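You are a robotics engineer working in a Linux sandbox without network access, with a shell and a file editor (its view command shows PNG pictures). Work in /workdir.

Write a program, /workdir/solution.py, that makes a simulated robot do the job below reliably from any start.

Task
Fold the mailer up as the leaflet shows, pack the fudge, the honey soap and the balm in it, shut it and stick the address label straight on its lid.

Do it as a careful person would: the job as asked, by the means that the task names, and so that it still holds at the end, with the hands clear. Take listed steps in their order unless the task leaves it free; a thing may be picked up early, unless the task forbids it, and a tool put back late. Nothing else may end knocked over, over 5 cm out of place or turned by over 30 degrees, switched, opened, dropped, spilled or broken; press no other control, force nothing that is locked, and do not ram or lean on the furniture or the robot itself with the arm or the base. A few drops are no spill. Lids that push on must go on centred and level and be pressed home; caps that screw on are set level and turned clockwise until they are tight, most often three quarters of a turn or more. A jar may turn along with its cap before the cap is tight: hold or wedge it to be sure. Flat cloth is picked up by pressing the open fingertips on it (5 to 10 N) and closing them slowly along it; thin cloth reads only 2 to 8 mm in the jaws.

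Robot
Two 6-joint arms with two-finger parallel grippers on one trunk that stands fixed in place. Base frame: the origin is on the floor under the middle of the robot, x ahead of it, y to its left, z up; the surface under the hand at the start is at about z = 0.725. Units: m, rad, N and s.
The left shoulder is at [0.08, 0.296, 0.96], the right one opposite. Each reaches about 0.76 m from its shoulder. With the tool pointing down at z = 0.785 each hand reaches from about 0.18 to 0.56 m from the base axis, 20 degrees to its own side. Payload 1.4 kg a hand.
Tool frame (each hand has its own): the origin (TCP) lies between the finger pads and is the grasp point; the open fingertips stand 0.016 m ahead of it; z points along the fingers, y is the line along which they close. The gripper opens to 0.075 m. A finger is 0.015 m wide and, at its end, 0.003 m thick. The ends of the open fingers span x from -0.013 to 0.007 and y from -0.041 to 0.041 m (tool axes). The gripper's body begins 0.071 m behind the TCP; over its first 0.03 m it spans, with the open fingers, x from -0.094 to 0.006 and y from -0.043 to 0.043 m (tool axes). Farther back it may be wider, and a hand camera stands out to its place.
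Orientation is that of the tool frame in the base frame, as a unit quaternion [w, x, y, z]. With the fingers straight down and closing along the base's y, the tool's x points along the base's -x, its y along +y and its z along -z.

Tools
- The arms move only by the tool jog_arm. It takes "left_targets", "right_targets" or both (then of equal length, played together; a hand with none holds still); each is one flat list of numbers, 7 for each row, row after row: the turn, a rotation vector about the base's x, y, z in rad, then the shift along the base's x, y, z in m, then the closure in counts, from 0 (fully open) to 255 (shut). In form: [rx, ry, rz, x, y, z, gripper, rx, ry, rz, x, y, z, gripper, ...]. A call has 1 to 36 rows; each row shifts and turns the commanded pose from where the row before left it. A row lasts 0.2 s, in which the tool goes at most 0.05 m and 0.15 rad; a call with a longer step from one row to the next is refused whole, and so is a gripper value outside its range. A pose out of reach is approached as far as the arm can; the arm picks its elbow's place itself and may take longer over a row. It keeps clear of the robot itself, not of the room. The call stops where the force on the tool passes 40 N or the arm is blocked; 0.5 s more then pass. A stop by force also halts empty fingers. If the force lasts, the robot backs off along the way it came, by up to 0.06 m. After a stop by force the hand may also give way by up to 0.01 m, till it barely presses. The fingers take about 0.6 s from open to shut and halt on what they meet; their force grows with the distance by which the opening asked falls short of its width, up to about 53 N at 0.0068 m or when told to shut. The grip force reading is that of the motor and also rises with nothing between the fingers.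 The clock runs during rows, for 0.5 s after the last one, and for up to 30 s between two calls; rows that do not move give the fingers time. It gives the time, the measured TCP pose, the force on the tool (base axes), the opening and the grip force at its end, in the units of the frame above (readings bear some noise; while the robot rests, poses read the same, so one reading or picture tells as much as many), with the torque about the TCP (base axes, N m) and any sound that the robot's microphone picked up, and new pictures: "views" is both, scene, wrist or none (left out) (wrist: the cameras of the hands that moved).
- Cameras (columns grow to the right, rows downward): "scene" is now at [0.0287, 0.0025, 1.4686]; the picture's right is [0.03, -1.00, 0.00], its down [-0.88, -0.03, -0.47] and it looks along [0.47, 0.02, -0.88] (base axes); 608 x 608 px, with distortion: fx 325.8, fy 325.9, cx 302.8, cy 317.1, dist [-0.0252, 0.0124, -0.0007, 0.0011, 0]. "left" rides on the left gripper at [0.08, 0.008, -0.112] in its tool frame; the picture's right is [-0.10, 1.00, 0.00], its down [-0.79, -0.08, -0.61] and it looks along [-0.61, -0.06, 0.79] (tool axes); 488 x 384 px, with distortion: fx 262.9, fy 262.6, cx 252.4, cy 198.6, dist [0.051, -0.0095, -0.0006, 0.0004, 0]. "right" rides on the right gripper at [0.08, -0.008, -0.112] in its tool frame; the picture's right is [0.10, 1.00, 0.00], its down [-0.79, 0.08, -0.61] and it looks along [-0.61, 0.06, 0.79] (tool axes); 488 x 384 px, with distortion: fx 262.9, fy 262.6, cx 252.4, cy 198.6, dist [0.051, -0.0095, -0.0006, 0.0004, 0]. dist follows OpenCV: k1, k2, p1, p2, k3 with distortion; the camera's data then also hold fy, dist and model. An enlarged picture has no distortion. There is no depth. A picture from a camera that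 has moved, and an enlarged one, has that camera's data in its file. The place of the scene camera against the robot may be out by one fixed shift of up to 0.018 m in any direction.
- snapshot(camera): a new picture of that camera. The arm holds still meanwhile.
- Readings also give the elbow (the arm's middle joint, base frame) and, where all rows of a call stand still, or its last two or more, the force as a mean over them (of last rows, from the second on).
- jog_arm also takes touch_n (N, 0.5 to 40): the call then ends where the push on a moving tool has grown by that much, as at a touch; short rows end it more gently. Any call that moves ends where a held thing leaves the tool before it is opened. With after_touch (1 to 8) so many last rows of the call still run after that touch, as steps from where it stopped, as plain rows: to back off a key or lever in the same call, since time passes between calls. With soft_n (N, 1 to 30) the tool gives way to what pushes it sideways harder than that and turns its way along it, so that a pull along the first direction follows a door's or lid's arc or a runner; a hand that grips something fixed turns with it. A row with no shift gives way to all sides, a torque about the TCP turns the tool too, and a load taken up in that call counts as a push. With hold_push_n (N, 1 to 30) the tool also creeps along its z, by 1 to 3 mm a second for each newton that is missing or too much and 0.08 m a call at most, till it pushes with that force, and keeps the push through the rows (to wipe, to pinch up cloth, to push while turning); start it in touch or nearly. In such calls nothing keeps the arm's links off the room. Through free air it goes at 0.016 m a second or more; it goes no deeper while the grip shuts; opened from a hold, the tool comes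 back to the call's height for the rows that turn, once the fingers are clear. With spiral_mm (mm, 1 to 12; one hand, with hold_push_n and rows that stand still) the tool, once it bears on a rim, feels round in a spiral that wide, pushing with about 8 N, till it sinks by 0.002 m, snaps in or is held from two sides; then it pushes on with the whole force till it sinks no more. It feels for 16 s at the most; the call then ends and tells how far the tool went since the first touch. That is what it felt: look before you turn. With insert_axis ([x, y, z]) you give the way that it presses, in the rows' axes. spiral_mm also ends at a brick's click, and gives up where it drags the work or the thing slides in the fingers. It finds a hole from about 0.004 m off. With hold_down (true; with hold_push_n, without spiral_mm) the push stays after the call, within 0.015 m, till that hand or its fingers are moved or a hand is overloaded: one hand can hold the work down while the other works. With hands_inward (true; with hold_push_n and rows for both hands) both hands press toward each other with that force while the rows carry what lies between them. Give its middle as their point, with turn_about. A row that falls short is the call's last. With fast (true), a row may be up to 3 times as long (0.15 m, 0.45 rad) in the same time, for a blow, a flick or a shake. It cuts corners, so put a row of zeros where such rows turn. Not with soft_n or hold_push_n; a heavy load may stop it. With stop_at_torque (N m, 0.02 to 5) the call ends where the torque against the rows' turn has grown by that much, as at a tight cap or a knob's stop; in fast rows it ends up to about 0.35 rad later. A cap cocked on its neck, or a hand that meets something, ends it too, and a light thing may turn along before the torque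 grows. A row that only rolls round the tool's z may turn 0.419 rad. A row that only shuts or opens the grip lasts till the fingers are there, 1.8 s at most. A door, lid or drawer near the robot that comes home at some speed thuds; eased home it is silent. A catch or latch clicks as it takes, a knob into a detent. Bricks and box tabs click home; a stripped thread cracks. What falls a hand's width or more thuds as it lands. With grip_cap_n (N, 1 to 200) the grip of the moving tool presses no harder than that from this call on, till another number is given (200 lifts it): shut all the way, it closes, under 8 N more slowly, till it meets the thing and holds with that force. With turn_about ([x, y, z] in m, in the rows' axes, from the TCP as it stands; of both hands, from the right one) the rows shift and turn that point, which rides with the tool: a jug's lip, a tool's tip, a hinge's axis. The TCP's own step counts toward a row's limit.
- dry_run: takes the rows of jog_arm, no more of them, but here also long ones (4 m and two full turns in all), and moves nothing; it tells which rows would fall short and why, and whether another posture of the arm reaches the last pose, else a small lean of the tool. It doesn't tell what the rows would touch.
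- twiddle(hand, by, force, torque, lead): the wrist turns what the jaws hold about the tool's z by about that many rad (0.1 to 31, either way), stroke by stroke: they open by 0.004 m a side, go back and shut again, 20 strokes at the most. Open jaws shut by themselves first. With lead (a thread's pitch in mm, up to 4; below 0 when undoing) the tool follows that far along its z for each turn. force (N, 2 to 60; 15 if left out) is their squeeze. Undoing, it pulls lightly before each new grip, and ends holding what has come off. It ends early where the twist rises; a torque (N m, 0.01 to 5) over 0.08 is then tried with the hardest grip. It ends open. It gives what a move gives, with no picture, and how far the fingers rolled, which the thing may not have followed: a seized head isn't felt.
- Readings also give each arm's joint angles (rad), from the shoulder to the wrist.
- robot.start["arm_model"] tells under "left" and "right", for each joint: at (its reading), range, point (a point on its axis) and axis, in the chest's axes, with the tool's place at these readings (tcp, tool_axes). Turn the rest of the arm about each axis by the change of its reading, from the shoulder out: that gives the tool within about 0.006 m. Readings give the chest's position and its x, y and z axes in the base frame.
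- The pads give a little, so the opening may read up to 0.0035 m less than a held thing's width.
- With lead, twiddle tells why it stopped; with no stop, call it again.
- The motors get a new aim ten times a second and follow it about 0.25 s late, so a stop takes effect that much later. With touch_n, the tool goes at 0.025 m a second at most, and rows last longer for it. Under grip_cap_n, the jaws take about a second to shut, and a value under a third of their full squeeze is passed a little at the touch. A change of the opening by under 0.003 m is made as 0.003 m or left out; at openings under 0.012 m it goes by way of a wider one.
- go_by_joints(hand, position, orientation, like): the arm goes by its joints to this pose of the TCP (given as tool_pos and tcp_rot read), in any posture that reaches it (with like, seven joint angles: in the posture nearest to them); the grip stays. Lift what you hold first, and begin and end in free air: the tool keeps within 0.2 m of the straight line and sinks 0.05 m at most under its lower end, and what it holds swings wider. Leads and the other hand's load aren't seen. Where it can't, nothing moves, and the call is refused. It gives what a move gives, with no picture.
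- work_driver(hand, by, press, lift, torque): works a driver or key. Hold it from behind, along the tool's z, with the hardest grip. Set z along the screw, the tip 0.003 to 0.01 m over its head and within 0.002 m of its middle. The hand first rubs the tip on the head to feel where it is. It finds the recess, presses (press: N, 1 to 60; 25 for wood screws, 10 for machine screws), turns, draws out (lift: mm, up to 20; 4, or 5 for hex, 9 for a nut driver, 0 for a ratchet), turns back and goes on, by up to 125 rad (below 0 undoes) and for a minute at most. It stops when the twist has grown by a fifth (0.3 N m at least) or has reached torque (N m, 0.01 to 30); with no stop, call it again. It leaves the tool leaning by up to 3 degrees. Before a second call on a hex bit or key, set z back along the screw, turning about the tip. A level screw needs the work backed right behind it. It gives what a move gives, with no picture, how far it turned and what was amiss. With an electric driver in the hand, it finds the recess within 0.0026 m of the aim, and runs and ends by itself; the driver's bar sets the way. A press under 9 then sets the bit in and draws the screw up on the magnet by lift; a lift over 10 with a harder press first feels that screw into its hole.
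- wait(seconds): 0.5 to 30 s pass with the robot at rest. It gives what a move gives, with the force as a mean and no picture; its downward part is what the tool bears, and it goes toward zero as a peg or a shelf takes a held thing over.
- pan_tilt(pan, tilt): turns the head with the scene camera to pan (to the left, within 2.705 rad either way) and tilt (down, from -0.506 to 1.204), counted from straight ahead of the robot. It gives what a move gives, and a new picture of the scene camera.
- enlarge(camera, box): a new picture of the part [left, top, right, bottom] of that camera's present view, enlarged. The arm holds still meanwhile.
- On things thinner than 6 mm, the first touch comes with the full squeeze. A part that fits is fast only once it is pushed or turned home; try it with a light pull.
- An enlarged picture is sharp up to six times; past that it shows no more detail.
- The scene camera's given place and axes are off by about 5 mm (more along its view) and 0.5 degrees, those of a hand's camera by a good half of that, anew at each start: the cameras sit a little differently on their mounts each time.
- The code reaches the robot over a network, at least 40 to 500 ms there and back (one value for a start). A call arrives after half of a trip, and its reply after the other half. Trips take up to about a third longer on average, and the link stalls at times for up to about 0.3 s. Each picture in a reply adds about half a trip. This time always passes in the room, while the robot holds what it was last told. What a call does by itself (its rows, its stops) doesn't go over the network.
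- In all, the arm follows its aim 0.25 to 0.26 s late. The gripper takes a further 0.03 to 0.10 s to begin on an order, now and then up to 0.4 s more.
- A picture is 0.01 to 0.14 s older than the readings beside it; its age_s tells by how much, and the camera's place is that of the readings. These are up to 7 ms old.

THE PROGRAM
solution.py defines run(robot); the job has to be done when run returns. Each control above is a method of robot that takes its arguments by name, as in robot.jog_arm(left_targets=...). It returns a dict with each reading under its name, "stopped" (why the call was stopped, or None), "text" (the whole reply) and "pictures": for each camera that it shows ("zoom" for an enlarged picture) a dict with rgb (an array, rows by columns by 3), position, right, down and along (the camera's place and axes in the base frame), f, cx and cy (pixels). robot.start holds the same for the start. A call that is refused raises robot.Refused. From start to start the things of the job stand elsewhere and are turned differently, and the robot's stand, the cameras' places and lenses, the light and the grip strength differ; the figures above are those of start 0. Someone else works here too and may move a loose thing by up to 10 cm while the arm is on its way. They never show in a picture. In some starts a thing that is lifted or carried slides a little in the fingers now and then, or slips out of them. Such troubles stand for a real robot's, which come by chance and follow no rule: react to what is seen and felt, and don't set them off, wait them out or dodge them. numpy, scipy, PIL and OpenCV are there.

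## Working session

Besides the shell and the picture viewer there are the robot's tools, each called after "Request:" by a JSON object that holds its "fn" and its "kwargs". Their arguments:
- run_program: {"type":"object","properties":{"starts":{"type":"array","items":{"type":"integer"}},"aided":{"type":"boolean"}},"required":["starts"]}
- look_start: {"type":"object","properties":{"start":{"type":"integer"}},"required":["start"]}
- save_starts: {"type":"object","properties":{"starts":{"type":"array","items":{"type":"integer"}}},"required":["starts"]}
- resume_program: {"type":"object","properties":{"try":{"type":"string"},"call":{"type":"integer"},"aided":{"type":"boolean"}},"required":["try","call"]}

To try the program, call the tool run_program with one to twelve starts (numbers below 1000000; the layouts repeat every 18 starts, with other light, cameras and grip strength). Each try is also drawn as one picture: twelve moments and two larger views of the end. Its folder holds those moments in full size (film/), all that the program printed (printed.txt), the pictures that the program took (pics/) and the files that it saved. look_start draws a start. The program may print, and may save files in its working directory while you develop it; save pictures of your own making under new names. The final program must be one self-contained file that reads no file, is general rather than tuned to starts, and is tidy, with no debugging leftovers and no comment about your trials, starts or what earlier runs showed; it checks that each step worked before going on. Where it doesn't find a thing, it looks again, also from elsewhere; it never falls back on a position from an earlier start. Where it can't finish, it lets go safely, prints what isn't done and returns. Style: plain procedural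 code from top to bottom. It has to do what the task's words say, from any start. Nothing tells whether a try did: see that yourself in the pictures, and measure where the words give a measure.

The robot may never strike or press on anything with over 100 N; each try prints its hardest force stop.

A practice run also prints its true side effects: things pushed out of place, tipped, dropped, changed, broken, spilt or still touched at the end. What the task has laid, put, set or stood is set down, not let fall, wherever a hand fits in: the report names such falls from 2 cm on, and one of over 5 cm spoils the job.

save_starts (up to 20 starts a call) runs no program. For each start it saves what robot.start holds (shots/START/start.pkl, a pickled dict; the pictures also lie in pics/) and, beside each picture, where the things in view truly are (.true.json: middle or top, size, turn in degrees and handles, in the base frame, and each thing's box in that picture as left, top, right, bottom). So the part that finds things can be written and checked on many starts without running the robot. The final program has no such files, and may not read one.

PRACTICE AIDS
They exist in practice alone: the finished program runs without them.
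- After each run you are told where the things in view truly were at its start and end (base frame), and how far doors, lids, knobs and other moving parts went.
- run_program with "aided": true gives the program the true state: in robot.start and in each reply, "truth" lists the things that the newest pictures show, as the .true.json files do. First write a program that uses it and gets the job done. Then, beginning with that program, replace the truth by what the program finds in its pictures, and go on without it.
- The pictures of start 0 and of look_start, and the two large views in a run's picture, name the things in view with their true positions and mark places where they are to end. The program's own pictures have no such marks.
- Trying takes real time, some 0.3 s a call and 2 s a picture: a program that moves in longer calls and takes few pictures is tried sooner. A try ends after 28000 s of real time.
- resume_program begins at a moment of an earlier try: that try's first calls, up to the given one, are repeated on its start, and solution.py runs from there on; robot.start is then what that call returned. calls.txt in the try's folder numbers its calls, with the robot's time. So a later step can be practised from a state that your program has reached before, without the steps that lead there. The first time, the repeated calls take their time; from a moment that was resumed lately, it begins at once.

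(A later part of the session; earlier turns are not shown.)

View /workdir/pics/m.png

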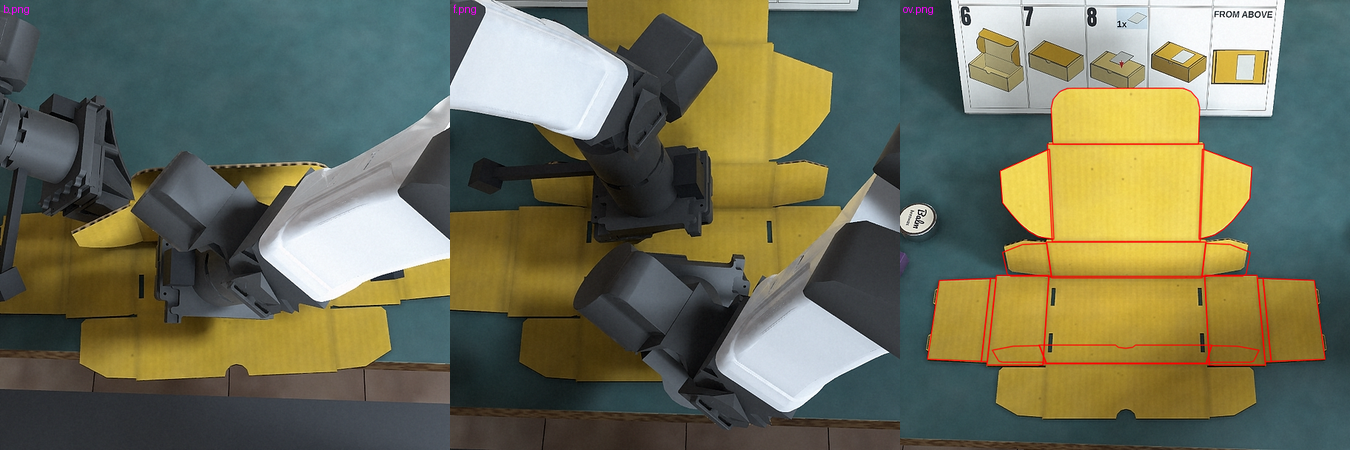

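```bash
cd /workdir; ls; ls dev src; wc -l src/*
```

```text
dev
pics
runs
shots
solution.py
src
start0
dev:
build.py
cal1.pkl
cal1.py
cal2.py
cal3.py
devtools.py
e1.py
e2.py
genposes.py
geo1.py
kin.py
layouts.py
lib0.py
m.py
o1.py
o2.py
off.py
poses.py
rect.py
vis0.py
x0.py
x1.py
x2.py
x3.py
x4.py
x5.py
x6.py

src:
10_base.py
20_arm.py
30_cam.py
35_model.py
40_blank.py
45_track.py
50_start.py
60_fold.py
  119 src/10_base.py
  181 src/20_arm.py
   70 src/30_cam.py
   40 src/35_model.py
  114 src/40_blank.py
   74 src/45_track.py
   55 src/50_start.py
  111 src/60_fold.py
  764 total
```

```bash
cd /workdir; cat src/10_base.py src/20_arm.py src/60_fold.py
```

```text
"""Fold a roll-end mailer, pack it, shut it and label it.

Poses are 4x4 matrices. Lengths are in millimetres and angles in degrees, except at the robot's interface.
The mailer's frame lies under the middle of its floor: u towards the lid, v to the left, w up.
"""
import re

import cv2
import numpy as np
from scipy.ndimage import map_coordinates

SIDES = ("left", "right")
SIGN = {"left": 1, "right": -1}
OTHER = {"left": "right", "right": "left"}
TABLE = 725.0
TIP = 16.0
OPEN = 75.0
JOINTS = [0, 1, 3, 4, 5, 6]
X, Y, Z = np.eye(3)
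S = {}


class Failed(Exception):
    """A step did not work and cannot be made good."""


# ---------------------------------------------------------------- geometry

def vec(*a):
    return np.array(a, float)


def unit(v):
    v = np.asarray(v, float)
    return v / np.linalg.norm(v, axis=-1, keepdims=True)


def rodrigues(w):
    return cv2.Rodrigues(np.asarray(w, float))[0]


def rotvec(R):
    w = 0.5 * vec(R[2, 1] - R[1, 2], R[0, 2] - R[2, 0], R[1, 0] - R[0, 1])
    s, c = np.linalg.norm(w), 0.5 * (R[0, 0] + R[1, 1] + R[2, 2] - 1)
    if s < 1e-6:
        return w if c > 0 else cv2.Rodrigues(np.ascontiguousarray(R[:3, :3]))[0].ravel()
    return w * np.arctan2(s, c) / s


def pose(R=None, p=(0, 0, 0)):
    T = np.eye(4)
    if R is not None:
        T[:3, :3] = R[:3, :3]
    T[:3, 3] = p
    return T


def shift(*p):
    return pose(None, p if len(p) == 3 else p[0])


def turn(axis, degrees, about=(0, 0, 0)):
    R = rodrigues(unit(axis) * np.radians(degrees))
    return pose(R, about - R @ np.asarray(about, float))


def twist(x):
    return pose(rodrigues(x[:3]), x[3:6])


def inv(T):
    return pose(T[:3, :3].T, -T[:3, :3].T @ T[:3, 3])


def apply(T, points):
    return np.asarray(points, float) @ T[:3, :3].T + T[:3, 3]


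def squared_up(R):
    u, _, vt = np.linalg.svd(np.asarray(R, float))
    return u @ vt


def blend(A, B, s):
    R = rodrigues(s * rotvec(B[:3, :3] @ A[:3, :3].T)) @ A[:3, :3]
    return pose(R, A[:3, 3] + s * (B[:3, 3] - A[:3, 3]))


def gap(A, B):
    """Distance (mm) and angle (degrees) between two poses."""
    return np.linalg.norm(A[:3, 3] - B[:3, 3]), np.degrees(np.linalg.norm(rotvec(A[:3, :3] @ B[:3, :3].T)))


def heading(T):
    return np.degrees(np.arctan2(T[1, 0], T[0, 0]))


def wrap(degrees, period=360.0):
    return (degrees + period / 2) % period - period / 2


def hand(p, yaw=0.0, pitch=0.0, roll=0.0):
    """Pose of the fingertips at p. With no angles they point down and the hand's camera is on the -x side.

    yaw turns the hand about the vertical, pitch swings the tips away from the camera's side,
    roll swings them to the hand's left.
    """
    down = pose(np.diag([-1.0, 1.0, -1.0]))
    return shift(p) @ turn(Z, yaw) @ turn(Y, -pitch) @ turn(X, roll) @ down


def gauss_newton(residuals, x, steps, rounds=6):
    """Least squares with numeric derivatives; returns the solution and its normal matrix."""
    x = np.array(x, float)
    for _ in range(rounds):
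        r = residuals(x)
        J = np.stack([(residuals(x + d) - r) / s for d, s in zip(np.diag(steps), steps)], 1)
        x -= np.linalg.solve(J.T @ J, J.T @ r)
    return x, J.T @ J


# ---------------------------------------------------------------- arms

def read_arm(start, side):
    """Kinematic model of an arm. Its tool point is the middle of the fingertips."""
    m = start["arm_model"][side]
    chest = 1e3 * np.array(start["chest position"])
    tcp = pose(squared_up(np.array(m["tool_axes"]).T), 1e3 * np.array(m["tcp"]) + chest)
    arm = {"at": np.array(m["at"])[JOINTS], "range": np.array(m["range"])[JOINTS],
           "point": 1e3 * np.array(m["point"])[JOINTS] + chest, "axis": unit(np.array(m["axis"])[JOINTS]),
           "tip": tcp @ shift(0, 0, TIP), "error": np.zeros(18), "views": [], "width": OPEN}
    arm["eye"] = inv(arm["tip"]) @ given_camera(start["pictures"][side])
    arm["aim"] = np.array(start[side + "_joint angles"])[JOINTS]
    arm["sent"] = read_tcp(start, side)
    return arm


def read_tcp(reply, side):
    w, *v = reply[side + "_tcp_rot"]
    n = np.linalg.norm(v)
    return pose(rodrigues(np.array(v) / n * 2 * np.arctan2(n, w)), 1e3 * np.array(reply[side + "_tool_pos"]))


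def chain(arm, q):
    """Fingertip pose, joint points and joint axes of the nominal arm."""
    R, t, points, axes = np.eye(3), np.zeros(3), [], []
    for point, axis, angle in zip(arm["point"], arm["axis"], q - arm["at"]):
        points.append(R @ point + t)
        axes.append(R @ axis)
        R = R @ rodrigues(axis * angle)
        t = points[-1] - R @ point
    return pose(R, t) @ arm["tip"], np.array(points), np.array(axes)


def mount(arm, error):
    return shift(arm["point"][0]) @ twist(error[6:12]) @ shift(-arm["point"][0])


def true_tip(arm, q, error=None):
    error = arm["error"] if error is None else error
    return mount(arm, error) @ chain(arm, q + error[:6])[0]


def true_eye(arm, q, error=None):
    error = arm["error"] if error is None else error
    return true_tip(arm, q, error) @ arm["eye"] @ twist(error[12:])


def solve(arm, T, q=None):
    """Joint readings that truly bring the fingertips to T, and how far (mm) they fall short."""
    offset = arm["error"][:6]
    goal = inv(mount(arm, arm["error"])) @ T
    q = np.array(arm["aim"] if q is None else q)
    low, high = arm["range"].T + [[0.02], [-0.02]]
    for _ in range(40):
        now, points, axes = chain(arm, q + offset)
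        e = np.r_[goal[:3, 3] - now[:3, 3], 150 * rotvec(goal[:3, :3] @ now[:3, :3].T)]
        if np.linalg.norm(e) < 0.02:
            break
        J = np.vstack([np.cross(axes, now[:3, 3] - points).T, 150 * axes.T])
        step = J.T @ np.linalg.solve(J @ J.T + 25 * np.eye(6), e)
        q = np.clip(q + step * min(1, 0.4 / np.abs(step).max()), low, high)
    return q, np.linalg.norm(e)


def joints(side):
    return np.array(S["reply"][side + "_joint angles"])[JOINTS]


def tip(side):
    """Where the fingertips truly are."""
    return true_tip(S[side], joints(side))


def aim(side):
    """Where the fingertips were last told to be."""
    return true_tip(S[side], S[side]["aim"])


def opening(side):
    return 1e3 * S["reply"][side + "_gripper_width"]


def force(side):
    return np.array(S["reply"][side + "_contact_force"])


def posture(side, T):
    """Joint readings for a pose, in the arm's usual posture; None where it is out of reach."""
    q, short = solve(S[side], T, S[side]["at"])
    return q if short < 0.5 else None


def waypoints(side, path, speed):
    """Cuts a path into rows of (joint readings, opening).

    Its items are poses (reached in a straight line), joint readings, openings, or pairs of a place and an opening.
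    """
    arm = S[side]
    T, width, q, rows = aim(side), arm["width"], arm["aim"], []
    for item in path:
        place, goal_width = item if isinstance(item, tuple) else (T, item) if np.isscalar(item) else (item, width)
        by_joints, start = place.ndim == 1, q
        goal = true_tip(arm, place) if by_joints else place
        far, angle = gap(T, goal)
        if by_joints:
            passed = [true_tip(arm, start + s * (place - start)) for s in np.linspace(0, 1, 9)]
            far, angle = 8 * np.max([gap(A, B) for A, B in zip(passed, passed[1:])], 0)
        count = max(1, int(np.ceil(max(far / (0.2 * speed), angle / min(8.0, 0.2 * speed), abs(goal_width - width) / 25) - 1e-3)))
        for s in np.arange(1, count + 1) / count:
            q, short = (start + s * (place - start), 0) if by_joints else solve(arm, blend(T, goal, s), q)
            if short > 8:
                raise Failed(f"the {side} hand cannot reach {np.round(goal[:3, 3])}")
            rows.append((q, width + (goal_width - width) * s))
        T, width = goal, goal_width
    return rows


def move(paths, speed=150.0, settle=0, views=None, **options):
    """Plays a path for one hand or both ({side: path}); the shorter one is stretched to end with the other."""
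    plans = {side: waypoints(side, path, speed) for side, path in paths.items()}
    count = max(len(rows) for rows in plans.values())
    for side, rows in plans.items():
        knots = np.array([np.r_[S[side]["aim"], S[side]["width"]]] + [np.r_[q, width] for q, width in rows])
        at = np.r_[np.arange(1, count + 1) * len(rows) / count, [len(rows)] * settle]
        plans[side] = np.stack([np.interp(at, np.arange(len(knots)), column) for column in knots.T], 1)
    total = count + settle
    size = int(np.ceil(total / np.ceil(total / 36)))
    for first in range(0, total, size):
        call, sent = dict(options), {}
        for side, rows in plans.items():
            call[side + "_targets"], sent[side] = targets(side, rows[first:first + size])
        if views and first + size >= total:
            call["views"] = views
        S["reply"] = S["robot"].jog_arm(**call)
        if S["reply"]["stopped"] or any("out of reach" in key for key in S["reply"]):
            for side in plans:
                take_stock(side, sent[side])
            break
    return S["reply"]


def targets(side, rows):
    """The robot's relative rows for these joint readings and openings, and the commanded poses they pass."""
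    arm, flat = S[side], []
    sent = [arm["sent"]]
    for row in rows:
        T = chain(arm, row[:6])[0] @ shift(0, 0, -TIP)
        w, d = rotvec(T[:3, :3] @ arm["sent"][:3, :3].T), (T[:3, 3] - arm["sent"][:3, 3]) / 1e3
        w, d = w * min(1, 0.149 / (np.linalg.norm(w) + 1e-9)), d * min(1, 0.0498 / (np.linalg.norm(d) + 1e-9))
        arm["sent"] = pose(rodrigues(w) @ arm["sent"][:3, :3], arm["sent"][:3, 3] + 1e3 * d)
        arm["aim"], arm["width"] = row[:6], row[6]
        flat += [*map(float, w), *map(float, d), float(np.clip(255 * (1 - row[6] / OPEN), 0, 255))]
        sent.append(arm["sent"])
    return flat, sent


def take_stock(side, sent):
    """After a stop the robot's command lies on the last row's line, as far along as the hand got, or at the hand."""
    arm, why = S[side], S["reply"]["stopped"] or ""
    T = chain(arm, joints(side))[0] @ shift(0, 0, -TIP)
    row = re.search(r"row (\d+)", why)
    if row and "row's line" in why:
        A, B = sent[int(row[1]) - 1:][:2]
        d = B[:3, 3] - A[:3, 3]
        T = blend(A, B, (T[:3, 3] - A[:3, 3]) @ d / (d @ d) if d @ d > 0.01 else 0)
    arm["sent"] = T
    arm["aim"] = solve(dict(arm, error=np.zeros(18)), T @ shift(0, 0, TIP), joints(side))[0]


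def go(side, *path, **options):
    return move({side: path}, **options)


def travel(side, goal, width=None, **options):
    """Goes through free air by the joints."""
    q = posture(side, goal)
    if q is None:
        raise Failed(f"the {side} hand cannot reach {np.round(goal[:3, 3])}")
    return go(side, (q, S[side]["width"] if width is None else width), speed=220, **options)


# ---------------------------------------------------------------- ways of handling card

def rest_angle(greatest):
    """Where a crease comes back to after it has been held at this angle."""
    return 0.626 * greatest - 4.0


def finger_at(T, finger, width):
    """The hand's pose that brings the inner tip of one finger (+1 on the tool's y side, else -1) to T."""
    return T @ shift(0, -finger * width / 2, 0)


def pause(seconds):
    S["reply"] = S["robot"].wait(seconds=seconds)


def steer(side, goal, axes=(1, 1, 1), rounds=2, most=25.0, **options):
    """Leads the soft arm on until its fingertips are truly at the goal along these axes."""
    for _ in range(rounds):
        miss = (goal[:3, 3] - tip(side)[:3, 3]) * axes
        if np.linalg.norm(miss) < 0.7:
            break
        go(side, shift(miss * min(1, most / np.linalg.norm(miss))) @ aim(side), speed=50, **options)


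def on(name, angle, point):
    """Where a point given on the flat blank lies in the mailer's frame, when its panel is folded by this angle."""
    return apply(panel_pose(name, {**S["angles"], name: angle}), point)


def from_side(side, p, behind, above, spin=0.0):
    """The hand reaching in to p from its own side, its wrist swung by these angles towards the lid and upwards."""
    sign = SIGN[side]
    return S["box"] @ hand(p, -sign * behind, 0, -sign * (90 - above)) @ turn(Z, sign * spin)


def bear_down(side, spot, load):
    """From just above a spot, sets the fingertips on it and presses with about this force."""
    steer(side, shift(0, 0, 5) @ spot)
    free = force(side)[2]
    go(side, shift(0, 0, -5 - load / 6) @ aim(side), speed=40, settle=2)
    for _ in range(3):
        missing = load - (force(side)[2] - free)
        if abs(missing) < 0.2 * load:
            break
        go(side, shift(0, 0, -np.clip(missing / 4, -2, 3)) @ aim(side), speed=40, settle=2)


def ease_off(*sides, rise=60):
    """Lets the arms' springs relax and lifts the hands."""
    move({side: [shift(0, 0, aim(side)[2, 3] - tip(side)[2, 3]) @ tip(side), shift(0, 0, 8) @ tip(side)] for side in sides}, speed=40)
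    move({side: [shift(0, 0, rise) @ aim(side)] for side in sides}, speed=200)


def drag(goal, spots):
    """Slides the mailer over the table under the fingertips of both hands."""
    move({side: [(posture(side, S["box"] @ shift(0, 0, 90) @ spots[side]), 0.0)] for side in SIDES}, speed=220)
    move({side: [S["box"] @ shift(0, 0, 5) @ spots[side]] for side in SIDES}, speed=150, settle=1)
    for side in SIDES:
        bear_down(side, S["box"] @ spots[side], 9)
    carry = goal @ inv(S["box"])
    ends = {side: carry @ tip(side) for side in SIDES}
    move({side: [shift(ends[side][:3, 3] - tip(side)[:3, 3]) @ aim(side)] for side in SIDES}, speed=60, settle=1)
    for _ in range(2):
        move({side: [shift((ends[side][:3, 3] - tip(side)[:3, 3]) * (1, 1, 0)) @ aim(side)] for side in SIDES}, speed=60, settle=1)
    ease_off(*SIDES)
    S["box"] = blend(S["box"], goal, 0.85)


def lead(goals, share=1.0, **options):
    """Goes to poses against a load, ahead of them by as much as the soft joints are now behind."""
    paths = {}
    for side, T in goals.items():
        q, short = solve(S[side], T, joints(side))
        if short > 8:
            raise Failed(f"the {side} hand cannot reach {np.round(T[:3, 3])}")
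        paths[side] = [q + share * (S[side]["aim"] - joints(side))]
    return move(paths, **{"speed": 80, **options})


def hold(side, spot, load, above=80):
    """Presses the shut fingers on a spot of the mailer, which follows them as far as they slide."""
    travel(side, shift(0, 0, above) @ spot, 0.0)
    go(side, shift(0, 0, 5) @ spot, settle=1)
    bear_down(side, spot, load)
    S["box"] = shift((tip(side) - spot)[:3, 3] * (1, 1, 0)) @ S["box"]


def lift_edge(side, edge, yaw, pitch, sign, length, angle):
    """Raises a flat panel by pushing on its edge and lifting, till its crease keeps a bend. Tells whether the edge stayed on.

    The fingers lean outwards and push to the hand's left (sign +1) or right (-1).
    """
    inward = sign * vec(-np.sin(np.radians(yaw)), np.cos(np.radians(yaw)), 0)

    def at(depth, height):
        return S["box"] @ hand(vec(*edge, height) + depth * inward, yaw, pitch, sign * 15)

    go(side, at(-8, 5), settle=1)
    bear_down(side, at(-8, 0), 3)
    base = (inv(S["box"]) @ aim(side))[2, 3]
    go(side, *[at(depth, base + rise) for depth, rise in ((8, 1.5), (22, 4), (22, 6), (22, 8), (22, 11), (22, 16))], speed=30)
    arc = np.radians(np.arange(18, angle + 1, 6))
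    go(side, *[at(22 + length * (1 - np.cos(a)), base + 6 + length * np.sin(a)) for a in arc], speed=30, settle=1)
    held = np.linalg.norm((aim(side) - tip(side))[:2, 3]) > 10
    if held:
        pause(2.5)
    go(side, at(-14, base + length * np.sin(arc[-1])), speed=60)
    return held
```

```bash
cd /workdir; cat dev/devtools.py dev/build.py dev/x6.py
```

```text
# ---------------------------------------------------------------- DEV ONLY
import pickle, base64, zlib
np.set_printoptions(precision=1, suppress=True, linewidth=220)
class Counting:
    def __init__(self, robot, n): self.r, self.n, self.start, self.Refused, self.truth = robot, n, robot.start, robot.Refused, {}
    def __getattr__(self, name):
        def f(**kw):
            self.n += 1
            out = getattr(self.r, name)(**kw)
            if out.get("truth"): self.truth.update({t["name"]: t for t in out["truth"]}); self.fresh = {t["name"]: t for t in out["truth"]}
            if out.get("stopped"): print("   [stop]", self.n, str(out["stopped"])[:150])
            for k, v in out.items():
                if "out of reach" in k: print("   [SHORT]", self.n, k[:5], v[:150])
            if name == "jog_arm":
                for k, v in out.items():
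                    if "sound" in k or "heard" in k or "micro" in k: print("   [sound]", self.n, k, v)
            return out
        return f
def mark(name):
    st = {k: v for k, v in S.items() if k != "robot"}
    st["reply"] = {k: v for k, v in st["reply"].items() if k != "pictures"}
    st["overview"] = dict(st["overview"], rgb=np.zeros((608, 608, 0)), yellow=None)
    pickle.dump((S["robot"].n, st), open(f"state_{name}.pkl", "wb"))
    print("MARK", name, "call", S["robot"].n, "t", S["reply"]["t"])
def restore(robot):
    n, st = pickle.loads(zlib.decompress(base64.b64decode(STATE)))
    S.clear(); S.update(st); S["robot"] = Counting(robot, n)
SHORT = {"front wall": "F", "back wall": "B", "lid": "L", "tuck flap": "T", "front ear": "fe", "back ear": "be", "outer wall": "o", "wall top": "t", "inner wall": "i", "lid wing": "w"}
def truth(tag="", look=True):
    if look:
        close_up(apply(S["box"], [(-130, -200, 0), (-130, 200, 0), (200, 200, 150), (200, -200, 150)]))
    out = []
    for n, t in sorted(getattr(S["robot"], "fresh", {}).items()):
        if "now" in t:
            n = n[7:]; pre = ""
            for sd in SIDES:
                if n.startswith(sd): pre = sd[0].upper(); n = n[len(sd) + 1:]
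            if abs(t["now"]) > 0.6: out.append(f"{pre}{SHORT.get(n, n)}={t['now']:.0f}")
        elif n == "mailer": out.insert(0, f"box{[round(1e3 * c) for c in t['centre']]},{t['yaw']:.0f},{t['tilt']}")
    print("T", S["robot"].n, tag, " ".join(out))
def rep(side, tag=""):
    B = inv(S["box"])
    print(" ", S["robot"].n, tag, side, "tip", (B @ tip(side))[:3, 3], "aim", (B @ aim(side))[:3, 3], "F", B[:3, :3] @ force(side), "w", round(opening(side), 1))

def show(tag=""):
    B = S["box"]
    print("  SEEN", tag, B[:2, 3], round(heading(B), 1), {k: round(v) for k, v in S["angles"].items() if abs(v) > 0.5})
def overlay(name, view=None):
    view = view or close_up(np.vstack([corners(n, S["box"], S["angles"]) for n in PANELS]), 12)
    im = view["rgb"].astype(np.uint8).copy()
    for n in PANELS:
        c = project(view, corners(n, S["box"], S["angles"])); k = len(c) // 2
        cv2.polylines(im, [np.round(c[k:] * 16).astype(np.int32)], True, (255, 0, 0), 1, cv2.LINE_AA, 4)
    cv2.imwrite(name + ".png", im[..., ::-1])
def photo(name, camera=None):
    v = snapshot(camera) if camera else close_up(apply(S["box"], [(-130, -170, 0), (-130, 170, 0), (120, 170, 150), (120, -170, 150)]))
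    cv2.imwrite(name + ".png", v["rgb"].astype(np.uint8)[..., ::-1])
def side_hand(p, az, el, spin=0): return hand(p, -az, 0, -(90 - el)) @ turn(Z, spin)
def shove(name, to, yaw_to):
    snapshot("scene"); t = S["robot"].fresh[name]
    p = vec(1e3 * t["centre"][0] + 21, 1e3 * t["centre"][1] - 1.5, TABLE + 4)
    yaw = wrap(t["yaw"], 180)
    pitch = next(a for a in (0, 10, 20, 30, 40) if posture("left", hand(p + 70 * Z, yaw, a)) is not None)
    G, D = hand(p, yaw, pitch), hand((*to, TABLE + 5), yaw_to, pitch)
    travel("left", shift(0, 0, 70) @ G, OPEN); go("left", G, settle=1); go("left", 30.0, grip_cap_n=6, settle=4)
    go("left", shift(0, 0, 70) @ G, shift(0, 0, 70) @ D, D, OPEN, shift(0, 0, 70) @ D); go("left", 0.0, grip_cap_n=200)
def st(t, *sides):
    B = inv(S["box"])
    print("  ", t, *[f"{s[0].upper()} {(B @ tip(s))[:3, 3]} aim{(B @ aim(s))[:3, 3]} F{B[:3, :3] @ force(s)}" for s in sides], end=" "); truth()
#!/usr/bin/env python3
"""build.py EXPERIMENT [RUN MARK]  -> solution.py"""
import sys,glob,pickle,zlib,base64
src=''.join(open(f).read() for f in sorted(glob.glob('/workdir/src/*.py')))
if sys.argv[1]=='final': open('/workdir/solution.py','w').write(src);sys.exit()
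src+=open('/workdir/dev/devtools.py').read()
if len(sys.argv)>2:
    d=glob.glob(f'/workdir/runs/{sys.argv[2]}*')[0]
    b=open(f'{d}/state_{sys.argv[3]}.pkl','rb').read()
    src+='STATE=%r\n'%base64.b64encode(zlib.compress(b));print('resume',d.split('/')[-1],'call',pickle.loads(b)[0])
src+=open(f'/workdir/dev/{sys.argv[1]}.py').read()
compile(src,'s','exec')
open('/workdir/solution.py','w').write(src)
def front_wall():
    s, o = "right", "left"
    travel(s, S["box"] @ hand((-130, -40, 90), 90, 5, -15), 0.0)
    hold(o, S["box"] @ hand((15, 45, CARD), -90, 14, 0), 22)
    print("held", lift_edge(s, (-118.7, -40), 90, 5, -1, 62, 36)); st("lifted", s, o); mark("flift")
    B = S["box"]
    def at(th):
        lean = np.interp(th, (20, 70, 150), (22, 30, 48))
        face = np.radians(lean - 8)
        p = on("front", th, (-118.7, -40, 0)) + 15 * vec(np.sin(face), 0, -np.cos(face)) - 4.5 * X if th < 70 else on("front", th, (-103.5, -40, -3))
        return B @ hand((p[0], p[1], max(p[2], 5)), 90, 10, -lean)
    go(s, B @ shift(-15, 0, 0) @ inv(B) @ at(18), speed=60, settle=1); st("down", s)
    for th in (25, 40, 55, 72, 88, 102, 115, 127, 137, 145, 147):
        lead({s: at(th)}); st(th, s)
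    pause(6); st("held", s, o); photo("f")
    go(s, at(120), at(90), at(72), shift(-15, 0, 80) @ at(72), speed=80); st("free", s)
    ease_off(o); park(*SIDES)
    S["angles"].update(front=85)
    print(look_at_mailer()); show(); truth(); overlay("ov")
def run(robot):
    restore(robot)
    s, o = "left", "right"
    ease_off(o, rise=20)
    hold(o, S["box"] @ hand((-32, -5, CARD), 90, 17, -17), 22, 25)
    for th, r, az, el in [(50, 68, 12, 15), (70, 60, 12, 15), (88, 55, 10, 20), (102, 53, 10, 25), (114, 52, 10, 30), (126, 52, 8, 35), (137, 52, 6, 38), (146, 52, 4, 40), (154, 52, 4, 40), (156, 52, 4, 40)]:
        lead({s: from_side(s, on("back", th, (56.5 + r, 74, -5)), az, el)})
    pause(6); st("held", s, o); photo("b")
    go(s, *[from_side(s, on("back", th, (110, v, -5)), 10, el) for th, v, el in ((110, 74, 30), (75, 74, 17), (75, 170, 17))], speed=80); st("free", s, o)
    ease_off(o); go(s, shift(0, 0, 100) @ aim(s)); park(*SIDES)
    S["angles"].update(back=85, lid=-25)
    print(look_at_mailer(back=10, lid=20)); show(); mark("back")
    drag(shift(405, 25, TABLE), {s: hand((-5, SIGN[s] * 125, CARD), -SIGN[s] * 90, 14) for s in SIDES}); park(*SIDES)
    print(look_at_mailer()); show(); mark("far")
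    front_wall(); mark("front")
```

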